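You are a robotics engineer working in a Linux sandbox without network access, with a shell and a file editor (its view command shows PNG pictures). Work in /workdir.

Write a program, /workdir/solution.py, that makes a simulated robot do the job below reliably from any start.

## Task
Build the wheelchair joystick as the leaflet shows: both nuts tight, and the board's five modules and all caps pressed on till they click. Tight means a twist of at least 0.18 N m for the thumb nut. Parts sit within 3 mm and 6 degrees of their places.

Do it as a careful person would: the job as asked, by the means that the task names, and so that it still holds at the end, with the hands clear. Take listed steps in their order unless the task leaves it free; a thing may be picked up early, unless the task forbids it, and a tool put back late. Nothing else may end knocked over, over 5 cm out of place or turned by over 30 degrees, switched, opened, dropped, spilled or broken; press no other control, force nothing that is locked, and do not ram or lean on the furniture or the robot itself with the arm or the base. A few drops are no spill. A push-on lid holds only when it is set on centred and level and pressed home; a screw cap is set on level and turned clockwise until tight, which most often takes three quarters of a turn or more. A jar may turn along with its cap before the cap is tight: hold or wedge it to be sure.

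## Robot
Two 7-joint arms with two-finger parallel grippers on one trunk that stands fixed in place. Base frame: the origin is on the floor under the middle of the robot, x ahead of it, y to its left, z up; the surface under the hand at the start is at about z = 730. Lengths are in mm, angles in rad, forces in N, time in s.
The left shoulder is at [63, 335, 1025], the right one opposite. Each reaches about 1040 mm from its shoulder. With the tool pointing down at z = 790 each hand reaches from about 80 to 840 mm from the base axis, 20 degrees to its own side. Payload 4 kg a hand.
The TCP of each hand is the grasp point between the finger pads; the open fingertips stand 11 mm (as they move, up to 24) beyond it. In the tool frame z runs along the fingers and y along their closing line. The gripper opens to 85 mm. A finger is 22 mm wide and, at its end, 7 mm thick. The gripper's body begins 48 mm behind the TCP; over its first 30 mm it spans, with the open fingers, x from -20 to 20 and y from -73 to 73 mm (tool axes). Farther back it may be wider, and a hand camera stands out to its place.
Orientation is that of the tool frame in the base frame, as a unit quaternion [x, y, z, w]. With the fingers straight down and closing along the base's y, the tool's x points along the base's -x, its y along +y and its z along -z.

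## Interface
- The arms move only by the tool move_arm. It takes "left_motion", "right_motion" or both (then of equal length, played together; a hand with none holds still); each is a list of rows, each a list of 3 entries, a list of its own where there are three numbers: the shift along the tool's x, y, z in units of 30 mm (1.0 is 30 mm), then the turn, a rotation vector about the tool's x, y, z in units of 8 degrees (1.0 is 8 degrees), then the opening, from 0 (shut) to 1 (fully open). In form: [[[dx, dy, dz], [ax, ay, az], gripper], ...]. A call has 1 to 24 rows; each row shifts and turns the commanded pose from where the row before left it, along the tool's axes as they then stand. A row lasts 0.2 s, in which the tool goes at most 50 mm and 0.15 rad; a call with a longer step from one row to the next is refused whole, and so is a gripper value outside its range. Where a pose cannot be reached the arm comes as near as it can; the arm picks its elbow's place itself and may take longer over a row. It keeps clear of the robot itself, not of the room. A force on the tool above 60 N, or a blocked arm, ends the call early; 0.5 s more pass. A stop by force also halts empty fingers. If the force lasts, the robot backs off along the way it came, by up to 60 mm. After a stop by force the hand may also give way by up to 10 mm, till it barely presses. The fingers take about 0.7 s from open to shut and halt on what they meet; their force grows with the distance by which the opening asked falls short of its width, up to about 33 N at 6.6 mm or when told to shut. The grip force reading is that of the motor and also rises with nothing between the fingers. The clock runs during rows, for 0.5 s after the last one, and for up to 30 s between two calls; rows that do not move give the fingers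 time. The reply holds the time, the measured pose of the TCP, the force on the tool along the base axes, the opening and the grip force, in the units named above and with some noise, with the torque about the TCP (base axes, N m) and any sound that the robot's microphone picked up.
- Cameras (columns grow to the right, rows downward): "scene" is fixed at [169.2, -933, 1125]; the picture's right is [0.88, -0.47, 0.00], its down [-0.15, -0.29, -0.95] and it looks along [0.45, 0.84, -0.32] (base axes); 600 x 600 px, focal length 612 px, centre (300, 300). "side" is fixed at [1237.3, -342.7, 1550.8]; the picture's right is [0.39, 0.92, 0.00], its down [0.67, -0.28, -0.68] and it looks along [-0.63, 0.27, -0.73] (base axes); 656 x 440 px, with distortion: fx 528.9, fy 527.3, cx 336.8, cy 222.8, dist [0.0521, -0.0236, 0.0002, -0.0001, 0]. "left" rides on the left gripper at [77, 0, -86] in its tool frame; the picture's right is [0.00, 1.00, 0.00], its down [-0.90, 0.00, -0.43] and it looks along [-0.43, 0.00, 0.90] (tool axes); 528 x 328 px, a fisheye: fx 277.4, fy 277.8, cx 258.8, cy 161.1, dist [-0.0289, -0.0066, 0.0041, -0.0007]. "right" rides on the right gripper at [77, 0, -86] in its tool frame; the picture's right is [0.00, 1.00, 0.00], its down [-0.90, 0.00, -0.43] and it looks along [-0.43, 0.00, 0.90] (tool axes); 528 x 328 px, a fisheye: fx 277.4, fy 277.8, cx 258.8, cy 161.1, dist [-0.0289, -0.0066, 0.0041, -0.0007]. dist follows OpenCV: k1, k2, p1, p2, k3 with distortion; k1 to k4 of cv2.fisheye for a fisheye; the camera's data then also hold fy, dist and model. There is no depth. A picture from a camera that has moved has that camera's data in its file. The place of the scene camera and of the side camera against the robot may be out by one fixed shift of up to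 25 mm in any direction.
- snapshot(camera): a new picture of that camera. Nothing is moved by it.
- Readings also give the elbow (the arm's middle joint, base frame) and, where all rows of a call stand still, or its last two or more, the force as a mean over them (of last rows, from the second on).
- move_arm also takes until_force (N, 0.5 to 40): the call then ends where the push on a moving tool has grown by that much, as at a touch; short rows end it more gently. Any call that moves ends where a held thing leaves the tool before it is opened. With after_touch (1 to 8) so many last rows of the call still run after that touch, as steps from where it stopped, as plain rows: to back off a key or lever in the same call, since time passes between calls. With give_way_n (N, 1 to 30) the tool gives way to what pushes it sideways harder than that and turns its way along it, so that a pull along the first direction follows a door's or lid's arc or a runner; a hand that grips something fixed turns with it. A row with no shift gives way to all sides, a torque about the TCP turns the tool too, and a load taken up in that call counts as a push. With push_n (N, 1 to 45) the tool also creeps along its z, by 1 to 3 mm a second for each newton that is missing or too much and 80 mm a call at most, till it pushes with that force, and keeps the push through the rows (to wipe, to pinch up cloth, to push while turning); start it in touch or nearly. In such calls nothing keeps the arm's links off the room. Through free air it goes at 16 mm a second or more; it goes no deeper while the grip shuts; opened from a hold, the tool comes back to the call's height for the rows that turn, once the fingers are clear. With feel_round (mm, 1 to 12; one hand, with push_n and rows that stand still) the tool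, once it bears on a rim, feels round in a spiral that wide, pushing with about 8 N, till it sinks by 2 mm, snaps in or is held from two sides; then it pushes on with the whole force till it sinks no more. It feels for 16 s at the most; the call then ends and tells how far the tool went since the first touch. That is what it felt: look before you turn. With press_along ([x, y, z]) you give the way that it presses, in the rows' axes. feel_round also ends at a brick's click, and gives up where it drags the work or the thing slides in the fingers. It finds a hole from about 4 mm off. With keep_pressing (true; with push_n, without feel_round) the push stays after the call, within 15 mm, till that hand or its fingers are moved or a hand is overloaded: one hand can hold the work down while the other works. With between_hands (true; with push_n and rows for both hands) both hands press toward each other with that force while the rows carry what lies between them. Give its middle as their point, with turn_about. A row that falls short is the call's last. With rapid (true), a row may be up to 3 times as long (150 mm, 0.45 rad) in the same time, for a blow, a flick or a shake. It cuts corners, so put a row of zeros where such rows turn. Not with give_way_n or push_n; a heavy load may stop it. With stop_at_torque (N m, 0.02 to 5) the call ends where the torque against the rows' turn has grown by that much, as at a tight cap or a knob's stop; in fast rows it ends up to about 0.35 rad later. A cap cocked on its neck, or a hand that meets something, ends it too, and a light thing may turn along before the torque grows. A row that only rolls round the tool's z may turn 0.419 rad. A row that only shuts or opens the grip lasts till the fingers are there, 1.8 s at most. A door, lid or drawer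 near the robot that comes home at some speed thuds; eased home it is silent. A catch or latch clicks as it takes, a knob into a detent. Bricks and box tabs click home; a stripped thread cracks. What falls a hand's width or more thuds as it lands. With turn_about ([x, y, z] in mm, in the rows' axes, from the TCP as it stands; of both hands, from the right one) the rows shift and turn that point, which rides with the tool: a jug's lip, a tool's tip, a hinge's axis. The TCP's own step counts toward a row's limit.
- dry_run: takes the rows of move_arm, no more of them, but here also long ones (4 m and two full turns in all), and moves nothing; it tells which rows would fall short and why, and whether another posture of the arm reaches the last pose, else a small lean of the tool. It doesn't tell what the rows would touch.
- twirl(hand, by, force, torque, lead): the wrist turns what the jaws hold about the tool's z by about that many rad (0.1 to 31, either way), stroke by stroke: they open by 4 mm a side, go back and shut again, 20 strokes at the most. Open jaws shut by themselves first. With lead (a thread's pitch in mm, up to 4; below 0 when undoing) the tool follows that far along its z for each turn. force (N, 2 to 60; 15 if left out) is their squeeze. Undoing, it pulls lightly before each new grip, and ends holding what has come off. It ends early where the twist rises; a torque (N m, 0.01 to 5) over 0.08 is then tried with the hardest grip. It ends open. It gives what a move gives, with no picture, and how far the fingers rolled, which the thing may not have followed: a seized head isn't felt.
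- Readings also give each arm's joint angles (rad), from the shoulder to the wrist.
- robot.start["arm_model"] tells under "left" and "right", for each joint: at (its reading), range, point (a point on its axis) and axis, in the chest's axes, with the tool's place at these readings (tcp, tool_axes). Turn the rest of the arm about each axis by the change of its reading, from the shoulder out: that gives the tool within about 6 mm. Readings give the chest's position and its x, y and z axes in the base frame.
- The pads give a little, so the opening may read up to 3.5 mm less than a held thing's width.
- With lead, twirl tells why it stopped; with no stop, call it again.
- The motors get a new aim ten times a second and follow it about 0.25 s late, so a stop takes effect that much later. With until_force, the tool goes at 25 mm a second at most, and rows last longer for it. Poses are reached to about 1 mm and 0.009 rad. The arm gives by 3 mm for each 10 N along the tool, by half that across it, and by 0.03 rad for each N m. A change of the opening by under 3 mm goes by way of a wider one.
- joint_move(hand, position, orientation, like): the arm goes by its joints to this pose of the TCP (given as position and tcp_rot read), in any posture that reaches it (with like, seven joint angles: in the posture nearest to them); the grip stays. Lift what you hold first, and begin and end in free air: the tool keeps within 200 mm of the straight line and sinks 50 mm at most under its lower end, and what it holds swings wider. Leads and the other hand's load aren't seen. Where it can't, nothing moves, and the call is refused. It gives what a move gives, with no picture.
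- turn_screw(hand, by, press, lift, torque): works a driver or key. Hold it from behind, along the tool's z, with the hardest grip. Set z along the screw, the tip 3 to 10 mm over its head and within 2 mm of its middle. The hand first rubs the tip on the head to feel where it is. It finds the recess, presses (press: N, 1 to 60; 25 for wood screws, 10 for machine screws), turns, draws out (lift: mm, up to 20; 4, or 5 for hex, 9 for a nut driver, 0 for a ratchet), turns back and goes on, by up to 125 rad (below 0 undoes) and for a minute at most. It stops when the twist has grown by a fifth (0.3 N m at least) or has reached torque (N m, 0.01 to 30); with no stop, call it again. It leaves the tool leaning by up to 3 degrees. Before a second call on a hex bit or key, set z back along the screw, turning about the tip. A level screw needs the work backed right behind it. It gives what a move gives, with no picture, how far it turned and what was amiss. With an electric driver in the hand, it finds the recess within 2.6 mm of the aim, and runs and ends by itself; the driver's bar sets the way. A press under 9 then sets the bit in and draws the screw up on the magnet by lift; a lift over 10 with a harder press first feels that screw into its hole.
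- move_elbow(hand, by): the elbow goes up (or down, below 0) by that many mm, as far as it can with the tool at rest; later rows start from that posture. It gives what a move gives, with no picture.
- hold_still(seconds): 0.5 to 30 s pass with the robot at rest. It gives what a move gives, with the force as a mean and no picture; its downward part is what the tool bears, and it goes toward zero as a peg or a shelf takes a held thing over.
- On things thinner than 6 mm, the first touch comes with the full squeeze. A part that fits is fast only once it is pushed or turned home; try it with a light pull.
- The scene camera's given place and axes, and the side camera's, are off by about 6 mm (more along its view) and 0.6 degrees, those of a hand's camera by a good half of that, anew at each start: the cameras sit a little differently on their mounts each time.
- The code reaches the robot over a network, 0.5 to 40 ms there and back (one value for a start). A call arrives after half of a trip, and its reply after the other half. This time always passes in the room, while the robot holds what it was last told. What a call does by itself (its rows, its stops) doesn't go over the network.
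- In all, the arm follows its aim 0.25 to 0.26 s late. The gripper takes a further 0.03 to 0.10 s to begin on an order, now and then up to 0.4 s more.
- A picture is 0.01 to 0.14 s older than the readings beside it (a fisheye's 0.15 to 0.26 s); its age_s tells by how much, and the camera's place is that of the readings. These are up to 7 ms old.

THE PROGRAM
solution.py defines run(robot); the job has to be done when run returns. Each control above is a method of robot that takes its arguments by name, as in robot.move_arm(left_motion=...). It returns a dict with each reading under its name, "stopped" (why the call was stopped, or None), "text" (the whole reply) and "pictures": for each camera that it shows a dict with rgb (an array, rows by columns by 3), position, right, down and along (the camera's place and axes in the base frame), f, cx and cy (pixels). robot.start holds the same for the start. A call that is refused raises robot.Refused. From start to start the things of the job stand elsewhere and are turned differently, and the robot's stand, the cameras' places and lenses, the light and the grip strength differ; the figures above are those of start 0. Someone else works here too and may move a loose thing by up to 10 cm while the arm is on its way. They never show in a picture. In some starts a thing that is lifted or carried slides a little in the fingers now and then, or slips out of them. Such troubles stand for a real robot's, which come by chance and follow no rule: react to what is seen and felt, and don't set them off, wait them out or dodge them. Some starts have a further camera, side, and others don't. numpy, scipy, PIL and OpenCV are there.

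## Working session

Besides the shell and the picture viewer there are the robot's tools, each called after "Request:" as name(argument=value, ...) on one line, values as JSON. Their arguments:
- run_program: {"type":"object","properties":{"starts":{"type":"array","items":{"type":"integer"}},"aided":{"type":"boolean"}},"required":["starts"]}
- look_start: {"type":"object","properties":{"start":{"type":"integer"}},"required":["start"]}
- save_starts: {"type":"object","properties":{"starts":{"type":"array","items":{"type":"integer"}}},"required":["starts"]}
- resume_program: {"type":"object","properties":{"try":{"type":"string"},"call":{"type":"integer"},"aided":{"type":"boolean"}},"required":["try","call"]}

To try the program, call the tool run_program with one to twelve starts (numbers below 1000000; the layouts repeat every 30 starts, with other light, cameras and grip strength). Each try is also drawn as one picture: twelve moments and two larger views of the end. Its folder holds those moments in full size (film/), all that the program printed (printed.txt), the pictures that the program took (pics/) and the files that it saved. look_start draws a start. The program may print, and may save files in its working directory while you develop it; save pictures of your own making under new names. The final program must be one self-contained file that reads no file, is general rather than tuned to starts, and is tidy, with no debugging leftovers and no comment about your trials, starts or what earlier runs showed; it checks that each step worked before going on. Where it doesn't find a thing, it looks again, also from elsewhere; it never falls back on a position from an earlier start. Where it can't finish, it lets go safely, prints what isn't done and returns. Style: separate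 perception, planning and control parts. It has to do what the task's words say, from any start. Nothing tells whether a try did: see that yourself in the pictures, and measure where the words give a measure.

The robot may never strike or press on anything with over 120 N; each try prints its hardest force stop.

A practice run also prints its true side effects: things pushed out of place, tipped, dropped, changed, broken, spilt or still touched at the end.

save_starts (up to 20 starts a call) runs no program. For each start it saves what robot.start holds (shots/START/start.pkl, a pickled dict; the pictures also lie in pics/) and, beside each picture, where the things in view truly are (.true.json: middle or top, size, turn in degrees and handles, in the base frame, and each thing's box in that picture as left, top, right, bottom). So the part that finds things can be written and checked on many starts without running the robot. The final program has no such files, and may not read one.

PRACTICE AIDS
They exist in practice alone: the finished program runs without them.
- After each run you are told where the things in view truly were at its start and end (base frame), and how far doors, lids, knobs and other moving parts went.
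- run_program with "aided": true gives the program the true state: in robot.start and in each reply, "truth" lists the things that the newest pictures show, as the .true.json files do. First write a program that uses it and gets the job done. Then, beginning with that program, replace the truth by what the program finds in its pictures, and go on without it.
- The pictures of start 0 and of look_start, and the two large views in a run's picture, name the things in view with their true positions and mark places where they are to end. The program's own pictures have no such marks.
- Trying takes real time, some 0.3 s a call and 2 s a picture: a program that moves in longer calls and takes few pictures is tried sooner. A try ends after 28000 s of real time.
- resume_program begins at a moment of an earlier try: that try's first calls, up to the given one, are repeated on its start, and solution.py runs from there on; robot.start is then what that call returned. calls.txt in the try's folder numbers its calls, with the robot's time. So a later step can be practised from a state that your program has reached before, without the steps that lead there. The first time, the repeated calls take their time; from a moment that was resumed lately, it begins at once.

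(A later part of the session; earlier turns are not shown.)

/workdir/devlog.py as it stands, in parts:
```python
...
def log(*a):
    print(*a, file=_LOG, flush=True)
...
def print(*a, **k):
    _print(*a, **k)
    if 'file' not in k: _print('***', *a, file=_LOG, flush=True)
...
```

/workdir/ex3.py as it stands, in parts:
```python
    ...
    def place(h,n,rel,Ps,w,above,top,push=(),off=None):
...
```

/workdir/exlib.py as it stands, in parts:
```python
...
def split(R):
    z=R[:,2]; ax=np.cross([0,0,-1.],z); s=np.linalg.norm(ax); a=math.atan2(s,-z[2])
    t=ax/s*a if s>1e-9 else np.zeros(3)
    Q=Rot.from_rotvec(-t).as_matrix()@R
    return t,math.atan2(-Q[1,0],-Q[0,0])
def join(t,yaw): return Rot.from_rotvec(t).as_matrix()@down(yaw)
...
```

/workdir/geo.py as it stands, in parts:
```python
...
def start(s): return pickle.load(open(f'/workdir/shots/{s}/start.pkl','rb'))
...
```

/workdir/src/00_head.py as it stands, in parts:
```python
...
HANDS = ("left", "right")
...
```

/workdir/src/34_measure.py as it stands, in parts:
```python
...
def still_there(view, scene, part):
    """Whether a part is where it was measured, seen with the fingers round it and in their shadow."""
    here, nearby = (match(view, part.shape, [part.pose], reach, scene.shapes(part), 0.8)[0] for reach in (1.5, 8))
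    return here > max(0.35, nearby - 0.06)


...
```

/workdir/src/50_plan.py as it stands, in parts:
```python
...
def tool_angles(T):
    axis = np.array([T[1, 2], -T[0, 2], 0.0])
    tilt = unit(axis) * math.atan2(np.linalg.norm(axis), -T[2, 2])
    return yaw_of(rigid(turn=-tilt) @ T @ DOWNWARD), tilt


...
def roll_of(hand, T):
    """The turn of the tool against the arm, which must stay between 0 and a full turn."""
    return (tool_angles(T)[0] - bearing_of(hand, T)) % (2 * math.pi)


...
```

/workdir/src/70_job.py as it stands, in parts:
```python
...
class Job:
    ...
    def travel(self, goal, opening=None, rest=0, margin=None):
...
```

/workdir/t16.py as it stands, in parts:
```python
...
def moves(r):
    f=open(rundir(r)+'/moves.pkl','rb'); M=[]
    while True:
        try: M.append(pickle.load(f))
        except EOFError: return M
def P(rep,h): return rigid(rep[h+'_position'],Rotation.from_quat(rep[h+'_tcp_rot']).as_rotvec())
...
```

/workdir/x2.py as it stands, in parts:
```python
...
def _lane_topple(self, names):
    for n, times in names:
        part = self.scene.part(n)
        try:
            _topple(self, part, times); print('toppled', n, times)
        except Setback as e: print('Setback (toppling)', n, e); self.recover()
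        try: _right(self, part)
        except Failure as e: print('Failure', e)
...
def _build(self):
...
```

```bash
cd /workdir; grep "XX" runs/017_start4/log.txt | sed 's/XX //; s/yaw //' | tr '\n' '|'; echo; cat > lg2.sh <<'E'
#!/bin/sh
# perception story of a run
grep -h "PIC\|locate\|TRUE\|\*\*\*\|short\|STOP.*block\|still_there.*False" runs/$(echo $1 | sed 's/_/_start/')/log.txt | sed -n "$2,$3p" | sed -e 's/ cpu [0-9.]*$//; s/  */ /g; s/^#[0-9]* t[0-9]* //; s/moved \[[^]]*\]//; s/\.0\b//g; s/_lane_topple.//; s/_build.//; s/ > //' | awk '/^PIC/{printf "\n%s %s ",$2,$4; next}{printf "%s | ",substr($0,1,150)}'
E
chmod +x lg2.sh; ./lg2.sh 017_8 13 140 | cut -c1-260
```

```text
stopped 76.0|fast 56.0|fast 56.0|medium 55.0|rapid 54.0|jerks 54.0|flying 53.0|high 53.0|offset 4 0 53.0|offset 0 2 52.0|lean 52.0|top 25 T0.18 52.0|top 40 T0.33 52.0|stopped 16.0|fast 3.0|fast 3.0|offset 0 2 3.0|offset -4 0 4.0|flying 2.0|lean 2.0|high 1.0|rapid 0.0|jerks 1.0|fast 0.0|fast -1.0|top 30 T0.26 -1.0|

12 _topple.pick.look locate red cap [397.2 -66.7 730] yaw -0 lean 0  TRUE thumb nut [406 -4] z730 yaw 104 tilt 0 | 
13 _topple.pick.look *** toppled red cap 1 | 
14 _right.seek.look_round.look  red cap [422.7 -102.1 730] yaw 0 lean 0 TRUE thumb nut [406 -4] z730 yaw 104 tilt 0 | 
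15 _right._close.look locate red cap [418.6 -106.4 738.9] yaw -136.5 lean 90  TRUE thumb nut [406 -4] z730 yaw 104 tilt 0 | 
16 _right.pick.look locate red cap [419.2 -105.5 738.9] yaw -137.3 lean 90  TRUE thumb nut [406 -4] z730 yaw 104 tilt 0 | 
17 _right.pick.look 
18 _right.seek.look_round.look  red cap [430.1 -100.1 730] yaw 0 lean 0 TRUE thumb nut [406 -4] z730 yaw 104 tilt 0 | 
19 _right._close.look locate red cap [429.5 -100.8 730] yaw 0 lean 0  TRUE thumb nut [406 -4] z730 yaw 104 tilt 0 | *** upright red cap | 
20 _topple.pick.look locate fuse [587.7 396.3 730] yaw 122.9 lean 0  TRUE plug-in fuse [588 396] z730 yaw 122 tilt 0 | 
21 _topple.pick.look *** toppled fuse 1 | 
22 _right.seek.look_round.look  fuse [449.2 80.4 733.9] yaw 180 lean 90 TRUE plug-in fuse [440 80] z730 yaw 173 tilt 90 | l _right._close.travel.move r19 p[448.2 80.4 873.2] y1.54 w34.4 F[-0.3 0.3 -0.1] Tz0.05 left hand out of reach, approached as far as the a
23 _right._close.look locate fuse [449.1 81.1 733.8] yaw -57.1 lean 90  TRUE plug-in fuse [440 80] z730 yaw 173 tilt 90 | l _right.pick.use.park.travel.move r13 p[413.8 388.9 958.1] y2.00 w34.4 F[0 0.6 0.1] Tz0.03 left hand out of reach, approached as far as t
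24 _right.pick.look locate fuse [449.2 80.5 733.8] yaw -159.2 lean 90  TRUE plug-in fuse [440 80] z730 yaw 173 tilt 90 | 
25 _right.pick.look 
26 _right.seek.look_round.look  fuse [429.8 60.6 730] yaw 126.2 lean 0 TRUE plug-in fuse [430 61] z730 yaw 123 tilt 0 | 
27 _right._close.look locate fuse [429.8 61.1 730] yaw 126.2 lean 0  TRUE plug-in fuse [430 61] z730 yaw 123 tilt 0 | *** upright fuse | l _topple.pick.travel.move r20 p[417.4 379.2 957.7] y1.97 w23.4 F[0 0 0.4] Tz0.00 left hand out of reach, approached as far
28 _topple.pick.look locate stick unit None moved  | *** Setback (toppling) stick unit the stick unit has been moved | l recover.withdraw.move r5 p[415.5 377.8 972.6] e[-1.2 -1 -14.7] y1.97 w23.4 F[0 0.2 -0.8] Tz0.00 left hand out of reach, approached as far a
29 _right.seek.look_round.look  stick unit [676 4.2 730] yaw 19.1 lean 0 TRUE stick unit [676 4] z730 yaw 20 tilt 0 | l _right._close.travel.move r18 p[645 62.5 909.3] y2.10 w34.7 F[0.7 0.7 -0.4] Tz-0.05 left hand out of reach, approached as far as the arm can
30 _right._close.look locate stick unit [675.6 3.4 730] yaw 20.1 lean 0  TRUE stick unit [676 4] z730 yaw 20 tilt 0 | *** upright stick unit | l _topple.pick.use.park.travel.move r15 p[463.7 400 967.6] y2.17 w34.7 F[-0.4 -0.1 0.2] Tz0.03 left hand out of reach
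31 _topple.pick.look locate blue cap [586.3 -477.4 730] yaw -0 lean 0  TRUE gaiter ring [416 -459] z730 yaw 57 tilt 0 | 
32 _topple.pick.look 
33 _topple.seek.look_round.look  blue cap [529.2 -267.4 730] yaw 0 lean 0 TRUE handle cap [584 -252] z730 yaw 93 tilt 0 | 
34 _topple._close.look locate blue cap [530.1 -273.1 738.9] yaw -87.1 lean 90  TRUE handle cap [584 -252] z730 yaw 93 tilt 0 | 
35 _topple.pick.look locate blue cap [529.8 -261.4 738.9] yaw 90.6 lean 90  TRUE handle cap [584 -252] z730 yaw 93 tilt 0 | *** Setback (toppling) blue cap no way to topple | 
36 _right.pick.look locate blue cap [529.7 -260.9 738.9] yaw 90.1 lean 90  TRUE handle cap [584 -252] z730 yaw 93 tilt 0 | 
37 _right.pick.look 
38 _right.seek.look_round.look  blue cap [409 -159 730] yaw 0 lean 0 TRUE stick gaiter [341 -242] z730 yaw -145 tilt 0 | r _right._close.travel.move r19 p[407.2 -159.2 867.4] y-1.43 w34.5 F[0.7 0 -0.3] Tz0.02 right hand out of reach, approached as far as the a
39 _right._close.look locate blue cap [408.7 -160.1 730] yaw 0 lean 0  TRUE stick gaiter [341 -242] z730 yaw -145 tilt 0 | *** upright blue cap | r _topple.pick.use.park.travel.move r12 p[403.5 -356.6 941] y-1.85 w34.5 F[-0.5 0.7 1] Tz0.00 right hand out of re
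40 _topple.pick.look locate relay [511.2 139.2 730] yaw 102.3 lean 0  TRUE relay [511 140] z730 yaw -78 tilt 0 | 
41 _topple.pick.look 
42 _topple.seek.look_round.look  relay [450.5 139.7 737.9] yaw -172.7 lean 90 TRUE relay [441 138] z730 yaw 5 tilt 90 | l _topple._close.travel.move r19 p[451.3 140.2 848.7] y1.58 w34.1 F[0.9 0.1 1] Tz0.03 left hand out of reach, approached as far as the arm c
43 _topple._close.look locate relay [432.1 136.2 737.9] yaw 117.9 lean 90  TRUE relay [441 138] z730 yaw 5 tilt 90 | l _topple.pick.travel.move r18 p[449.8 140.9 848.7] y1.57 w37.9 F[-1.2 -0.4 0.2] Tz0.02 left hand out of reach, approached as far as the arm ca
44 _topple.pick.look locate relay [432 136.4 737.9] yaw 111.4 lean 90  TRUE relay [441 138] z730 yaw 5 tilt 90 | *** Setback (toppling) relay the relay has to be reached in another way | l _right.pick.travel.move r22 p[449.1 140.7 889.3] y1.57 w37.9 F[-1 -0.6 
45 _right.pick.look locate relay [432 136.2 737.9] yaw 93.7 lean 90  TRUE relay [441 138] z730 yaw 5 tilt 90 | l _right.pick.travel.move r21 p[448.4 140 897.9] y1.57 w37.9 F[0 -0.4 -0.9] Tz0.00 left hand out of reach, approached as far as the arm can: row 2 (r
46 _right.pick.look *** Setback the fingers did not shut on the relay | l _right.pick.travel.move r21 p[441.7 140.2 932.4] y1.56 w37.7 F[0.8 0.1 0] Tz0.00 left hand out of reach, approached as far as the arm can: row 1 (ro | 
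47 _right.pick.look locate relay [432.1 136.5 737.9] yaw 95.9 lean 90  TRUE relay [441 138] z730 yaw 5 tilt 90 | l _right.pick.travel.move r21 p[441.7 140.1 937.4] y1.56 w37.7 F[-0.1 0 -0.5] Tz-0.01 left hand out of reach, approached as far as the arm can: row
48 _right.pick.look *** Setback the fingers did not shut on the relay | l _right.recover.withdraw.move r5 p[436 139.9 955.2] e[-2.9 -0.9 -8.5] y1.55 w0 F[0.2 -0.5 -0.4] Tz0.00 left hand out of reach, approached as far as t | l _right.pick.travel.move r21 p[436
49 _right.pick.look locate relay [432.2 136.5 737.9] yaw -47.7 lean 90  TRUE relay [441 138] z730 yaw 5 tilt 90 | l _right.pick.travel.move r21 p[435.7 139.7 964.8] y1.55 w37.9 F[0.5 0.7 0.1] Tz0.00 left hand out of reach, approached as far as the arm can: row
50 _right.pick.look *** Setback the fingers did not shut on the relay | l _right.recover.withdraw.move r5 p[430.9 140.7 973.6] y1.55 w0 F[-0.5 0.4 0.1] Tz-0.03 left hand out of reach, approached as far as the arm can: row  | l _right.pick.travel.move r21 p[429
51 _right.pick.look locate relay [432.2 136.5 737.9] yaw -70 lean 90  TRUE relay [441 138] z730 yaw 5 tilt 90 | l _right.pick.travel.move r21 p[429.5 140.1 980.7] y1.56 w37.9 F[0 0.4 0] Tz-0.02 left hand out of reach, approached as far as the arm can: row 2 (r
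52 _right.pick.look *** Setback the fingers did not shut on the relay | l _right.recover.withdraw.move r5 p[424 141.4 988.7] y1.54 w8 F[-1 -0.3 0.7] Tz0.00 left hand out of reach, approached as far as the arm can: row 2 (r | l _right.pick.travel.move r21 p[423
53 _right.pick.look locate relay [432.1 136.6 737.9] yaw -69 lean 90  TRUE relay [441 138] z730 yaw 5 tilt 90 | l _right.pick.travel.move r21 p[423.1 141 993.8] y1.54 w38 F[-0.2 0.1 -0.1] Tz0.00 left hand out of reach, approached as far as the arm can: row 2 (
```

```bash
cd /workdir && export OMP_NUM_THREADS=1 && cat t16.py | head -12; cat > t28.py <<'E'
exec(open('t16.py').read().split("if __name__")[0].split('\nfor ')[0])
for r in ('017_8','017_12','017_14'):
    M=moves(r); print(r)
    for i,m in enumerate(M):
        h=m['hand']; rep=m['rep']
        if m['where'].endswith('set_down.advance'):
            T=P(rep,h); nxt=next((k for k in M[i+1:] if k['where'].endswith('look_round.travel.move') and len(k['kw'].get(h+'_motion',[]))>3),None)
            f=lambda rep:' '.join('%.1f'%v for v in rep[h+'_joint angles'])
            prev=next(k for k in M[i::-1] if k['where'].endswith('pick.set_opening'))
            print(h[0],'pick[%s] place[%s] tilt %.2f roll %.1f'%(f(prev['rep']),f(rep),np.linalg.norm(tool_angles(T)[1]),roll_of(h,T)),'after[%s]'%f(nxt['rep']) if nxt else '', 'SHORT' if any('out of reach' in k['rep']['text'] for k in M[i-2:i+8]) else '')
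import geo
print([(j['range']) for j in geo.start(0)['arm_model']['left']['joints']] if 'joints' in geo.start(0)['arm_model']['left'] else geo.start(0)['arm_model']['left'])
for r in ('016_12','016_14'):
    for h in HANDS:
        Q=np.array([m['rep'][h+'_joint angles'] for m in moves(r)]); print(h,Q.min(0).round(1),Q.max(0).round(1),[np.round(m['rep'][h+'_joint angles'],1) for m in moves(r) if m['where'].endswith('park.travel.move') and m['hand']==h][-1])
E
python3 t28.py 2>&1 | cut -c1-220
```

```text
exec(open('rv.py').read())
def moves(r):
    f=open(rundir(r)+'/moves.pkl','rb'); M=[]
    while True:
        try: M.append(pickle.load(f))
        except EOFError: return M
def P(rep,h): return rigid(rep[h+'_position'],Rotation.from_quat(rep[h+'_tcp_rot']).as_rotvec())
if __name__=='__main__' and sys.argv[0]=='t16.py':
  E={}
  for r in ('013_3','013_4','013_5','013_6'):
    cmd={}; prev={}
    for m in moves(r):
017_8
l pick[0.7 1.1 0.2 1.2 -0.6 1.3 -0.6] place[1.6 1.5 0.9 0.9 -0.0 1.4 -2.0] tilt 1.03 roll 5.3 after[1.2 0.8 0.6 1.2 -0.4 1.3 -1.6] 
l pick[0.6 1.0 0.2 1.3 -0.7 1.1 -0.8] place[1.7 1.5 0.9 1.0 -0.0 1.3 -2.0] tilt 1.02 roll 5.2 after[1.2 0.8 0.7 1.2 -0.5 1.3 -1.6] 
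l pick[-0.1 0.9 0.5 1.8 -1.3 1.0 -0.7] place[0.9 1.2 -0.4 2.3 -1.1 -1.5 -0.1] tilt 1.03 roll 4.4 after[-0.1 0.9 -1.3 1.6 -2.3 -1.3 2.3] SHORT
r pick[0.9 0.9 -0.3 1.9 1.5 0.7 0.8] place[1.4 1.4 0.4 0.8 0.4 1.6 -2.3] tilt 1.02 roll 0.9 after[1.0 0.6 0.3 1.4 -0.2 1.1 -2.2] 
r pick[-0.7 1.1 -0.3 1.1 -0.2 1.2 -0.9] place[-1.0 1.6 -1.2 1.5 0.5 1.0 1.6] tilt 1.02 roll 5.2 after[-0.4 0.7 -1.0 1.6 0.6 1.2 0.9] 
r pick[-0.5 0.9 -0.4 1.7 -0.3 0.7 -1.1] place[1.6 1.1 0.4 2.2 -1.8 -0.6 -0.1] tilt 1.02 roll 1.4 after[-0.2 0.5 -0.9 1.9 -2.7 -1.0 2.8] SHORT
l pick[-0.7 1.5 -1.4 2.0 -1.7 -0.8 0.2] place[0.7 1.3 -0.6 2.4 -1.2 -1.7 -0.1] tilt 1.02 roll 4.6 after[-0.3 1.0 -1.6 1.7 -2.1 -1.5 1.8] SHORT
l pick[-0.3 1.6 -1.5 1.4 -2.1 -1.7 1.8] place[0.7 1.3 -0.6 2.4 -1.3 -1.7 -0.2] tilt 1.02 roll 4.6  SHORT
017_12
r pick[0.0 1.1 0.0 1.1 0.2 1.4 0.4] place[1.7 1.2 0.6 2.3 -0.9 -0.6 -0.6] tilt 1.02 roll 1.9 after[0.2 0.7 -0.7 1.5 -2.7 -1.1 2.7] SHORT
l pick[1.3 0.8 0.4 1.9 0.9 0.3 1.2] place[1.7 1.3 0.9 1.6 0.2 0.7 -2.0] tilt 1.02 roll 4.9 after[0.9 0.6 0.3 1.4 -0.2 1.1 -2.1] 
l pick[0.4 1.1 -0.3 1.2 0.0 1.4 -0.4] place[1.6 1.1 0.5 2.0 1.2 0.6 -2.9] tilt 1.02 roll 4.8 after[0.6 0.5 -0.0 1.6 0.0 1.0 -2.2] 
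l pick[0.7 0.9 -0.5 2.0 1.4 0.9 0.6] place[1.2 1.1 -0.1 2.0 1.5 1.1 -3.0] tilt 1.02 roll 4.8 after[0.3 0.6 -0.5 1.5 0.3 1.1 -2.5] 
l pick[0.5 1.0 -0.8 2.0 1.5 1.1 0.5] place[0.9 1.2 -0.5 2.0 1.6 1.5 -3.0] tilt 1.02 roll 4.8 after[0.1 0.7 -1.0 1.6 0.6 1.2 -2.8] 
l pick[0.4 1.1 -1.0 2.0 1.6 1.4 0.5] place[0.8 1.3 -0.7 1.9 1.7 1.7 -3.0] tilt 1.02 roll 4.8 after[0.0 0.8 -1.1 1.5 0.8 1.3 -2.8] 
l pick[0.4 1.1 -1.0 2.0 1.6 1.4 0.5] place[0.8 1.3 -0.7 2.0 1.7 1.7 -3.0] tilt 1.02 roll 4.8 after[0.1 0.7 -1.0 1.6 0.7 1.2 -2.8] 
l pick[0.4 1.2 -1.1 2.0 1.7 1.4 0.5] place[0.8 1.3 -0.8 1.9 1.7 1.7 -3.0] tilt 1.02 roll 4.8 after[0.0 0.8 -1.1 1.5 0.8 1.3 -2.8] 
l pick[0.4 1.1 -1.0 1.9 1.6 1.4 0.5] place[0.8 1.3 -0.7 1.9 1.7 1.7 -3.0] tilt 1.02 roll 4.8 after[0.2 0.5 -0.6 1.7 0.3 1.0 -2.5] 
r pick[-1.1 1.4 -1.2 1.5 -2.2 -1.6 2.4] place[0.8 1.2 -0.6 1.9 -1.6 -1.6 0.1] tilt 1.02 roll 1.4 after[-0.1 1.0 -1.4 1.6 -2.2 -1.4 2.3] SHORT
r pick[-0.3 1.6 -1.5 1.4 -2.1 -1.5 1.5] place[0.8 1.3 -0.7 1.8 -1.6 -1.7 0.1] tilt 1.02 roll 1.3 after[-0.1 1.0 -1.5 1.6 -2.1 -1.5 2.2] SHORT
l pick[-0.6 1.3 -1.0 1.2 0.5 1.3 -1.2] place[1.0 1.2 -0.3 1.4 1.0 1.6 -2.8] tilt 1.02 roll 5.3 after[0.2 0.5 -0.6 1.7 0.3 1.0 -2.5] 
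l pick[-0.2 1.1 -0.8 1.8 0.2 0.7 -1.5] place[1.5 1.1 0.2 1.8 1.0 0.9 -2.8] tilt 1.02 roll 5.0 after[0.7 0.5 0.0 1.6 0.0 1.0 -2.3] 
l pick[-0.4 0.9 -0.3 1.8 0.4 1.1 -0.1] place[-1.5 1.5 -0.9 2.4 0.7 0.1 1.3] tilt 1.02 roll 1.3 after[-0.6 0.5 -1.1 2.0 0.5 1.0 0.8] 
l pick[-1.4 1.4 -0.9 2.4 0.8 0.1 1.2] place[1.1 0.9 0.2 1.8 0.6 0.8 0.7] tilt 0.59 roll 2.0 after[0.7 0.4 0.1 1.8 -0.1 0.9 0.5] 
017_14
r pick[-0.2 0.9 -0.0 1.6 -0.0 1.2 -0.1] place[-0.7 1.4 -1.0 1.5 0.1 0.9 1.9] tilt 1.02 roll 5.1 after[-0.0 0.7 -0.7 1.5 0.5 1.1 1.3] 
r pick[0.5 1.0 -0.3 1.5 0.8 1.2 0.6] place[-0.5 1.5 -1.1 1.4 0.2 0.9 1.7] tilt 1.02 roll 4.9 after[0.1 0.8 -0.8 1.2 0.6 1.3 1.2] 
l pick[-0.3 0.8 -0.1 2.1 -2.0 0.4 -0.4] place[-0.9 1.4 -0.9 1.3 -0.0 1.1 2.1] tilt 1.02 roll 1.0 after[-0.4 0.7 -0.7 1.5 0.4 1.1 1.7] 
l pick[-0.3 0.9 -0.0 1.6 -0.6 1.0 -0.8] place[-0.9 1.4 -0.9 1.3 0.0 1.1 2.0] tilt 1.02 roll 1.0 after[-0.4 0.7 -0.8 1.5 0.5 1.1 1.6] 
l pick[-0.8 0.9 0.0 1.8 -0.5 1.0 -0.4] place[-1.5 1.4 -0.8 2.4 0.2 0.1 2.0] tilt 1.02 roll 1.2 after[-0.6 0.3 -1.0 2.1 0.4 0.9 1.5] 
l pick[0.3 0.8 -0.3 1.9 0.6 1.0 0.1] place[-1.2 1.5 -1.0 2.2 0.5 0.6 1.7] tilt 1.02 roll 1.0 after[-0.6 0.4 -1.2 2.1 0.4 0.9 1.2] 
l pick[0.0 0.9 -0.4 1.8 0.2 1.0 -0.4] place[1.6 0.8 0.5 2.5 1.4 0.4 -3.1] tilt 0.80 roll 4.8 after[0.9 0.2 0.4 2.1 -0.1 0.8 -2.0] SHORT
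{'at': [0.51452, 0.56025, -0.27314, 1.35839, 0.15202, 1.2432, 2.34537], 'range': [[-3.05433, 3.05433], [-2.19911, 2.19911], [-3.05433, 3.05433], [0.03491, 2.53073], [-3.05433, 3.05433], [-2.04204, 2.04204], [-3.05433, 3.
left [-2.   0.2 -0.4  0.6 -0.8  0.3 -2.7] [1.1 1.3 1.3 2.5 0.2 1.7 3. ] [-0.2  0.3  0.4  1.8 -0.1  1.1  1.6]
right [-1.2  0.3 -1.2  0.8 -0.8  0.3 -2.3] [1.2 1.2 0.9 2.3 1.1 1.7 1.8] [-1.2  0.4 -0.9  1.8  0.3  1.2  1.1]
left [-0.5  0.2 -1.   0.8 -1.1  0.4 -2. ] [1.5 1.2 1.2 2.2 0.9 1.7 2.5] [-0.5  0.2  0.1  1.8 -0.   1.1  1.5]
right [-1.   0.3 -1.1  0.8 -0.7  0.2 -2.2] [1.2 1.1 0.8 2.4 1.1 1.7 1.6] [-0.5  0.3  0.   1.8 -0.   1.1  1.5]
```

```bash
cd /workdir && wc -l src/*.py && cat src/00_head.py src/60_control.py
```

```text
   76 src/00_head.py
  160 src/10_shape.py
  266 src/20_parts.py
  126 src/30_view.py
  193 src/32_find.py
  211 src/34_measure.py
  351 src/50_plan.py
  136 src/60_control.py
  366 src/70_job.py
 1885 total
"""Builds the wheelchair joystick of the leaflet with two arms and their hand cameras.

The file has five parts: the shapes of the things, perception (finds and measures them in
pictures), planning (grasps, free places, routes), control (moves the arms) and the job.
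Lengths are in mm, angles in rad, forces in N. A pose is a 4 x 4 matrix in the base frame.
"""
import itertools
import math
from dataclasses import dataclass, field, replace
from functools import cached_property, lru_cache

import cv2
import numpy as np
from scipy import ndimage
from scipy.optimize import linear_sum_assignment
from scipy.spatial.transform import Rotation

TABLE = 730.0
HANDS = ("left", "right")
UP = np.array([0.0, 0.0, 1.0])


# ======================================================================================
# Geometry
# ======================================================================================

def wrap(angle, period=2 * math.pi):
    return (angle + period / 2) % period - period / 2


def pose(x=0.0, y=0.0, z=0.0, yaw=0.0):
    c, s = math.cos(yaw), math.sin(yaw)
    return np.array([[c, -s, 0, x], [s, c, 0, y], [0, 0, 1, z], [0, 0, 0, 1.0]])


def rigid(shift=(0, 0, 0), turn=(0, 0, 0)):
    """The pose with this shift and this rotation vector."""
    T = np.eye(4)
    T[:3, :3] = cv2.Rodrigues(np.asarray(turn, float))[0]
    T[:3, 3] = shift
    return T


def inverse(T):
    out = np.eye(4)
    out[:3, :3] = T[:3, :3].T
    out[:3, 3] = -T[:3, :3].T @ T[:3, 3]
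    return out


def apply(T, points):
    return np.asarray(points, float) @ T[:3, :3].T + T[:3, 3]


def shifted(T, shift):
    out = T.copy()
    out[:3, 3] += shift
    return out


def turn_of(T):
    return Rotation.from_matrix(T[:3, :3]).as_rotvec()


def yaw_of(T):
    return math.atan2(T[1, 0], T[0, 0])


def lean_of(T):
    return math.acos(min(1.0, max(-1.0, T[2, 2])))


def unit(v):
    return v / (np.linalg.norm(v, axis=-1, keepdims=True) + 1e-12)


# ======================================================================================
# Control: the arms
# ======================================================================================

class Setback(Exception):
    """A step did not work out; it can be tried again."""


@dataclass
class Load:
    part: Part
    hold: np.ndarray                # the part in the tool frame
    width: float
    place: np.ndarray               # a pose in which it could lie on the table
    askew: bool = False             # it has shifted in a way that is not known


class Arm:
    """One arm with its gripper and camera. Moves start from the measured pose, so errors do not add up."""

    def __init__(self, robot, hand, readings):
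        self.robot, self.hand, self.readings = robot, hand, readings
        self.mount, self.opening, self.load, self.sounds = Mount(), 85.0, None, []

    def reading(self, name):
        return np.array(self.readings[f"{self.hand}_{name}"], float)

    @property
    def pose(self):
        return rigid(self.reading("position"), Rotation.from_quat(self.reading("tcp_rot")).as_rotvec())

    @property
    def width(self):
        return float(self.reading("gripper_width"))

    @property
    def roll(self):
        return math.pi - SIDES[self.hand] * self.reading("joint angles")[6]

    @property
    def carried(self):
        return [(self.load.part.shape, self.load.hold)] if self.load else []

    @property
    def bodies(self):
        return hand_bodies(min(85, max(self.width, self.opening)), self.carried)

    def row(self, shift=(0, 0, 0), turn=(0, 0, 0)):
        return [[float(v) / 30 for v in shift], [math.degrees(v) / 8 for v in turn], min(1.0, self.opening / 85)]

    def rows(self, poses, step):
        rows, here = [], self.pose
        for T in poses:
            start, way = here, inverse(here) @ T
            count = math.ceil(max(1, np.linalg.norm(way[:3, 3]) / step, np.linalg.norm(turn_of(way)) / 0.145))
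            for share in np.arange(1, count + 1) / count:
                there = start @ rigid(way[:3, 3] * share, turn_of(way) * share)
                way_on, here = inverse(here) @ there, there
                rows.append(self.row(way_on[:3, 3], turn_of(way_on)))
        return rows

    def play(self, rows, **options):
        """Plays rows and tells why they were stopped, if they were."""
        for first in range(0, len(rows), 24):
            reply = self.robot.move_arm(**{f"{self.hand}_motion": rows[first:first + 24]}, **options)
            self.readings.update(reply)
            self.sounds += [sound for line in reply["text"].splitlines() if line.startswith("heard:")
                            for sound in ("snap", "pop", "crack") if sound in line]
            if self.load:
                self.check_load(reply["stopped"] or "")
            if reply["stopped"]:
                return reply["stopped"]
        return None

    def check_load(self, stopped):
        load = self.load
        if self.width < 2 or "left the tool" in stopped:
            self.load, load.part.last_place = None, self.pose[:3, 3]
            raise Setback(f"the {load.part.name} slipped out of the fingers")
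        if abs(self.width - load.width) > 1.8 and not load.askew:
            load.askew = True
            raise Setback(f"the {load.part.name} shifted in the fingers")

    def move(self, poses, step=48, rest=0):
        """Goes through the poses in free air and rests for so many rows."""
        if self.play(self.rows(poses, step) + [self.row()] * rest):
            raise Setback(f"the {self.hand} arm was stopped on its way")

    def settle(self, T, within=0.45):
        """Comes to rest at T as exactly as the arm allows."""
        for _ in range(2):
            error = inverse(T) @ self.pose
            if np.linalg.norm(error[:2, 3]) < within and abs(error[2, 3]) < 2 and np.linalg.norm(turn_of(error)) < 0.005:
                return
            self.move([T], 20, rest=2)
        if np.linalg.norm(self.pose[:3, 3] - T[:3, 3]) > 3:
            raise Setback(f"the {self.hand} arm fell short")

    def advance(self, T, step, force):
        """Goes towards T till the push on the tool has grown by force; tells whether it did."""
        return bool(self.play(self.rows([T], step), until_force=force))

    def feel_in(self):
        """Lets a held part that bears on a rim find its way in."""
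        self.play([self.row()] * 2, push_n=8, feel_round=5)

    def wiggle_in(self):
        """Frees a held part that binds, by small turns under a light push."""
        self.play([self.row(turn=(0, 0, turn)) for turn in (0.02, -0.02, -0.02, 0.02) * 3] + [self.row()], push_n=8)

    def set_opening(self, opening, rest=1):
        self.opening = opening
        self.play([self.row()] * rest)

    def let_go(self, opening):
        self.load = None
        self.set_opening(opening, 2)

    def turn(self, angle, opening, rest=0, **options):
        """Sets the opening, then rolls about the tool's axis; tells whether that was stopped."""
        wait, self.opening = opening != self.opening, opening
        count = math.ceil(abs(angle) / 0.41)
        rows = [self.row()] * wait + [self.row(turn=(0, 0, angle / count))] * count + [self.row()] * rest
        return bool(self.play(rows, **options))

    def twist(self):
        """The torque against a clockwise turn, as the mean of some readings."""
        torques = []
        for _ in range(3):
            torques.append(self.reading("wrist_torque")[2])
            self.play([self.row()])
        return np.mean(torques + [self.reading("wrist_torque")[2]])

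    def look(self):
        picture = self.robot.snapshot(camera=self.hand)["pictures"][self.hand]
        return View(picture, self.reading("position"), min(85.0, self.width), self.mount, self.carried)
```

```bash
cd /workdir && cat src/70_job.py
```

```text
# ======================================================================================
# The job
# ======================================================================================

OVERVIEWS = ((520, -40), (580, 190), (540, 420))    # x, and y towards the hand's own side
OVERVIEW_HEIGHT = 1060.0
ATTEMPTS = 9
TIGHT = 0.18


class Failure(Exception):
    """The job cannot be finished."""


class Job:
    def __init__(self, robot):
        readings = dict(robot.start)
        self.arms = {hand: Arm(robot, hand, readings) for hand in HANDS}
        self.arm, self.scene = self.arms["right"], Scene()

    # ---- getting about

    def travel(self, goal, opening=None, rest=0, margin=None):
        arm = self.arm
        bodies = hand_bodies(max(arm.width, opening)) if opening else arm.bodies
        route = plan_route(self.scene, arm.hand, arm.pose, arm.roll, goal, bodies, margin or (23 if arm.load else 18))
        if opening and opening != arm.opening:
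            arm.move(route[:1], 25)
            arm.opening, route = opening, route[1:]
        arm.move(route, 30 if arm.load else 48, rest)

    def park(self):
        side = SIDES[self.arm.hand]
        self.travel(tool_pose((400, 520 * side, 980), 2.2 * side))

    def use(self, hand):
        if hand != self.arm.hand:
            self.park()
            self.arm = self.arms[hand]

    def withdraw(self, distance=LOOK_BACK):
        """Draws the hand straight back till it is clear of everything, and comes to rest."""
        arm = self.arm
        T = arm.pose
        arm.move([cleared(arm.bodies, backed(T, distance), self.scene.shapes(), 8, -T[:3, 2])], 20, rest=3)

    # ---- finding things

    def overview(self):
        """Pictures of the whole table: each hand takes those of its own side, then makes room."""
        views = {}
        other = next(hand for hand in HANDS if hand != self.arm.hand)
        for hand, places in ((self.arm.hand, OVERVIEWS[2:]), (other, OVERVIEWS), (self.arm.hand, OVERVIEWS[1::-1])):
            self.arm = self.arms[hand]
            for x, y in places:
                self.travel(tool_pose((x, y * SIDES[hand], OVERVIEW_HEIGHT), math.pi / 2 * SIDES[hand]), 85, rest=3)
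                views.setdefault(hand, []).append(self.arm.look())
        return views

    def search_table(self, views):
        scene, table = self.scene, Map(sum(views.values(), []), (620, -30), (400, 700))
        if scene.leaflet.pose is None:
            scene.leaflet.pose = table.leaflet()
        search(table, scene, [part for part in scene.loose() if part.pose is None])
        return table

    def survey(self):
        """Finds everything, and calibrates each camera on a group of parts that it sees from three sides."""
        scene, views = self.scene, self.overview()
        self.search_table(views)
        for hand in sorted(HANDS, key=lambda hand: hand != self.arm.hand):
            self.use(hand)
            things = [part for part in scene.parts if part.pose is not None]
            for T in plan_calibration(scene, hand, things, self.arm.bodies):
                self.travel(T, rest=3)
                views[hand].append(self.arm.look())
            if calibrate(views[hand], things) > 0.6:
                raise Failure(f"the {hand} camera could not be calibrated")
        if any(part.pose is None for part in scene.parts):
            self.search_table(views)
        places = [part.pose[:2, 3] for part in scene.parts if part.pose is not None]
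        scene.area = cv2.convexHull(np.float32(places))
        scene.note_rest()

    def look_round(self, part, place, radius, distance):
        """Looks for a part within radius of a place, from two sides; tells whether it was found."""
        scene, views, hands = self.scene, [], [self.arm.hand] if self.arm.load else HANDS
        options = {hand: plan_vantages(scene, hand, place, distance, self.arm.bodies) for hand in hands}
        self.use(min(hands, key=lambda h: options[h][0][0] + (h != self.arm.hand) if options[h] else NO_WAY))
        for T in spread_out(self.arm.hand, options[self.arm.hand], 2, self.arm.roll):
            self.travel(T, None if self.arm.load else 85, rest=3)
            views.append(self.arm.look())
            search(Map(views, place, (radius + part.shape.radius,) * 2), scene, [part])
            if part.pose is not None:
                return True
        return False

    def seek(self, part):
        """Looks for a part round its last place, then all over the table, then closely at whatever might be it."""
        if part.last_place is not None and self.look_round(part, part.last_place, 150, 190):
            return
        if self.arm.load:
            raise Setback(f"the {part.name} is not where it was")
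        self.park()
        table = self.search_table(self.overview())
        if part.pose is None and not any(self.look_round(part, at, 60, 110) for at in hints(table, self.scene, part)):
            raise Failure(f"the {part.name} was not found")

    def measure(self, view, part):
        """Measures a part in a view; tells whether it was there."""
        T = locate(view, self.scene, part)
        if T is None:
            part.ruled_out.append(part.pose[:2, 3])
            part.lose()
        else:
            part.pose = T
            self.scene.note_rest()
        return T is not None

    # ---- handling parts

    def plan(self, part):
        """How to move the part; or the base, if that stands where the part cannot be brought to it."""
        scene, transfer = self.scene, None
        if part is not scene.base and seats_in_reach(scene.base.pose, 705):
            transfer = plan_transfer(scene, part, self.arm.hand)
        transfer = transfer or plan_base_move(scene)
        if transfer is None:
            raise Setback(f"no way was found to move the {part.name}")
        return transfer

    def pick(self, transfer):
        """Looks at a part from close by, grips it and lifts it; returns the transfer as it then is."""
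        scene, part = self.scene, transfer.part
        self.use(transfer.hand)
        arm, tool, opening = self.arm, transfer.pick.tool, transfer.pick.opening
        self.travel(cleared(hand_bodies(opening), backed(tool, LOOK_BACK), scene.shapes(), 18, -tool[:3, 2]), opening, 3)
        view = arm.look()
        there = self.measure(view, part)
        review(view, scene)
        if not there or scene.base.pose is None:
            raise Setback(f"the {'base' if there else part.name} has been moved")
        transfer = self.plan(part)
        if transfer.hand != arm.hand or transfer.part is not part:
            raise Setback(f"the {part.name} has to be reached in another way")
        tool, opening = transfer.pick.tool, transfer.pick.opening
        above = cleared(hand_bodies(opening), backed(tool, 12), scene.shapes(), 8, -tool[:3, 2])
        self.travel(above, opening, 2, margin=7)
        if arm.advance(backed(tool, 3), 5, 4):
            raise Setback(f"the fingers met something beside the {part.name}")
        arm.move([tool], 5, rest=3)
        view = arm.look()
        if not still_there(view, scene, part):
            raise Setback(f"the {part.name} is not between the fingers")
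        error = (inverse(arm.pose) @ part.pose - inverse(tool) @ part.pose)[:3, 3]
        arm.set_opening(0, 2)
        if abs(arm.width - transfer.width) > 1.3:
            self.tell_apart(view, part)
            raise Setback(f"the fingers did not shut on the {part.name}")
        place = transfer.spot.place if transfer.spot else pose(*part.pose[:2, 3], TABLE, yaw_of(part.pose))
        arm.load = Load(part, shifted(transfer.hold, error * (1, 0, 1)), arm.width, place)
        part.pose, part.last_place, part.ruled_out = None, None, []
        arm.move([shifted(arm.pose, 22 * UP)], 11)
        return transfer

    def tell_apart(self, view, part):
        """Swaps a part for one that looks like it and has the width that the fingers have found."""
        for other in self.scene.loose():
            if other is not part and not other.period and abs(other.grips[0].width - self.arm.width) < 0.8:
                if match(view, other.shape, [part.pose], 3, light=0.8)[0] > 0.85:
                    part.pose, other.pose = other.pose, part.pose
                    return

    def set_down(self, spot):
        """Sets the held part down on the table at that stop."""
        arm, scene, load = self.arm, self.scene, self.arm.load
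        self.travel(cleared(arm.bodies, shifted(spot.tool, 30 * UP), scene.shapes(), 8), rest=2)
        arm.advance(shifted(spot.tool, -8 * UP), 3, 3)
        arm.let_go(spot.opening)
        load.part.pose, load.part.last_place = spot.place, spot.place[:3, 3]
        self.withdraw()
        if load.askew:
            load.part.lose()

    def aim(self, part):
        """Measures the held part and its seat; returns the stop there and the way off the seat."""
        arm, scene, load = self.arm, self.scene, self.arm.load
        for _ in range(3):
            if scene.base.pose is None:
                self.seek(scene.base)
            stops = seat_stops(scene, arm.hand, part, load.hold, load.width)
            if not stops:
                raise Setback(f"the seat of the {part.name} cannot be reached")
            stop = min(stops, key=lambda stop: stop.cost + 0.15 * abs(roll_of(arm.hand, stop.tool) - arm.roll))
            in_base = inverse(scene.base.pose @ part.seat) @ stop.tool @ load.hold
            self.travel(plan_seat_view(scene, arm.hand, part, stop.tool, arm.bodies), rest=3)
            view = arm.look()
            if self.measure(view, scene.base):
                seat, way_off = measure_seat(view, scene, part)
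                stop.tool = pose(*seat[:3, 3], yaw_of(seat)) @ in_base @ inverse(load.hold)
                return replace(stop, tool=shifted(stop.tool, UP * part.thread)), way_off
        raise Setback("the base is not where it was")

    def seat(self, part):
        """Lowers the held part onto its seat; returns the stop there."""
        arm = self.arm
        for _ in range(2):
            stop, way_off = self.aim(part)
            high, above = (cleared(arm.bodies, shifted(stop.tool, margin * way_off), self.scene.shapes(), margin, way_off)
                           for margin in (21, 7))
            self.travel(high, rest=2, margin=19)
            if not arm.advance(above, 5, 4):
                arm.settle(above)
            if self.lower(part, stop.tool, way_off):
                return stop
            self.withdraw(10)
        raise Setback(f"the {part.name} did not go onto its seat")

    def lower(self, part, tool, way_off):
        """Goes down to tool, and works the part in where it catches; tells whether it is home."""
        arm = self.arm

        def height():
            return arm.pose[2, 3] - tool[2, 3]

        def home():
            return arm.sounds[-1:] == ["snap"] if part.clicks else -4 < height() < 2.2

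        def push(force):
            arm.advance(shifted(arm.pose, -UP * (max(height(), 0) + 3 + 0.6 * force)), 1.2, force)

        arm.sounds.clear()
        touched = arm.advance(shifted(tool, 4 * way_off), 2.5, 2.5) or arm.advance(shifted(tool, -5 * UP), 1.2, 2)
        if not touched or height() > part.rim[1]:
            return home() and part.clicks
        if not home():
            push(12 if part.clicks else 5)
        if not home() and part.period and height() > 2:
            arm.wiggle_in()
        if not home() and height() > part.rim[0]:
            arm.feel_in()
        for force in (16, 22) * part.clicks:
            if not home():
                push(force)
        return home()

    def screw_down(self, part, tool):
        """Turns a nut that stands on its thread down, stroke by stroke, till it is tight."""
        arm, wide = self.arm, self.arm.width + 8
        arm.let_go(wide)
        tool = shifted(tool, -UP * (part.thread - 2))
        first, stroke = plan_stroke(self.scene, arm.hand, tool, wide)
        if stroke < 0.6:
            raise Failure(f"there is no room to turn the {part.name}")
        self.travel(first, rest=2, margin=3.5)
        arm.settle(first, 0.7)
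        turned = 0.0
        while turned < 60:
            stopped = arm.turn(stroke, 0, stop_at_torque=0.1)
            turned += max(0.3, roll_of(arm.hand, first) - roll_of(arm.hand, arm.pose))
            arm.turn(roll_of(arm.hand, arm.pose) - roll_of(arm.hand, first) or 0.01, wide)
            if stopped and self.tighten(first, stroke, wide):
                return
        raise Failure(f"the {part.name} did not get tight")

    def tighten(self, first, stroke, wide):
        return True

    def fit(self, part):
        stop = self.seat(part)
        if part.thread:
            self.screw_down(part, stop.tool)
        else:
            self.arm.let_go(stop.opening)
        self.scene.attach(part)
        self.withdraw()
        view = self.arm.look()
        if self.measure(view, self.scene.base):
            measure_fitted(view, self.scene, part)

    def recover(self):
        """Draws back after a setback and sets down what the hand still holds."""
        arm = self.arm
        if arm.load:
            self.withdraw(15)
            load, here = arm.load, arm.pose[:2, 3]
            part, start = load.part, shifted(load.place, [*here - load.place[:2, 3], 0])
            spot = plan_spot(self.scene, part, arm.hand, load.hold, load.width, start, here)
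            if spot is None:
                raise Failure(f"there is no room to set the {part.name} down")
            self.set_down(spot)
        else:
            arm.set_opening(max(arm.opening, arm.width + 8) if arm.opening < arm.width else arm.opening)
            self.withdraw(30)

    def install(self, part):
        """Brings a part to its seat, by way of a spot on the table if need be, and tries again after setbacks."""
        scene, troubled = self.scene, False
        for _ in range(ATTEMPTS):
            try:
                if troubled:
                    self.recover()
                troubled = False
                for needed in (scene.base, part):
                    if needed.pose is None:
                        self.seek(needed)
                transfer = self.pick(self.plan(part))
                if transfer.spot is None:
                    return self.fit(part)
                self.set_down(transfer.spot)
            except Setback as setback:
                print(f"Setback: {setback}.")
                troubled = True
        raise Failure(f"the {part.name} could not be fitted")

    def straighten_handle(self):
        """Looks at the handle, which turns freely on the stick, and sets it across the base again if need be."""
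        scene, handle = self.scene, self.scene.part("handle")
        hold, width, _ = next(holds_of(handle, TABLE))
        for _ in range(3):
            arm, seat = self.arm, scene.base.pose @ handle.seat
            vantages = plan_vantages(scene, arm.hand, seat[:3, 3], 190, arm.bodies)
            self.travel(min(vantages, key=lambda v: v[0] + 0.3 * abs(roll_of(arm.hand, v[1]) - arm.roll))[1], 60, rest=3)
            view = arm.look()
            if not self.measure(view, scene.base):
                self.seek(scene.base)
                continue
            T = measure_turned(view, scene, handle)
            turn = wrap(yaw_of(T) - yaw_of(scene.base.pose), math.pi)
            if abs(turn) < 0.05:
                return
            stops = stops_at(arm.hand, handle.equivalents(T), hold, width, scene.shapes(scene.base), LOOK_BACK)
            if stops:
                self.travel(backed(stops[0].tool, LOOK_BACK), width + 14)
                arm.advance(stops[0].tool, 5, 4)
                arm.turn(turn, width - 2, rest=1)
                arm.let_go(width + 14)
                self.withdraw()
        raise Failure("the handle does not stand across the base")

    def build(self):
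        self.survey()
        for part in self.scene.parts[1:]:
            self.install(part)
            print(f"Fitted the {part.name}.")
        self.straighten_handle()

    def leave(self):
        """Sets down what the hand still holds, and takes it out of the way."""
        for step in (self.recover, self.recover, self.park):
            if self.arm.load or step == self.park:
                try:
                    step()
                except (Failure, Setback) as failure:
                    print(f"While leaving: {failure}.")


def run(robot):
    job = Job(robot)
    try:
        job.build()
        print("The joystick is built.")
    except (Failure, Setback, robot.Refused) as failure:
        missing = [part.name for part in job.scene.loose()[1:]]
        print(f"Stopped: {failure}. Not fitted: {', '.join(missing) or 'nothing'}.")
    job.leave()
```

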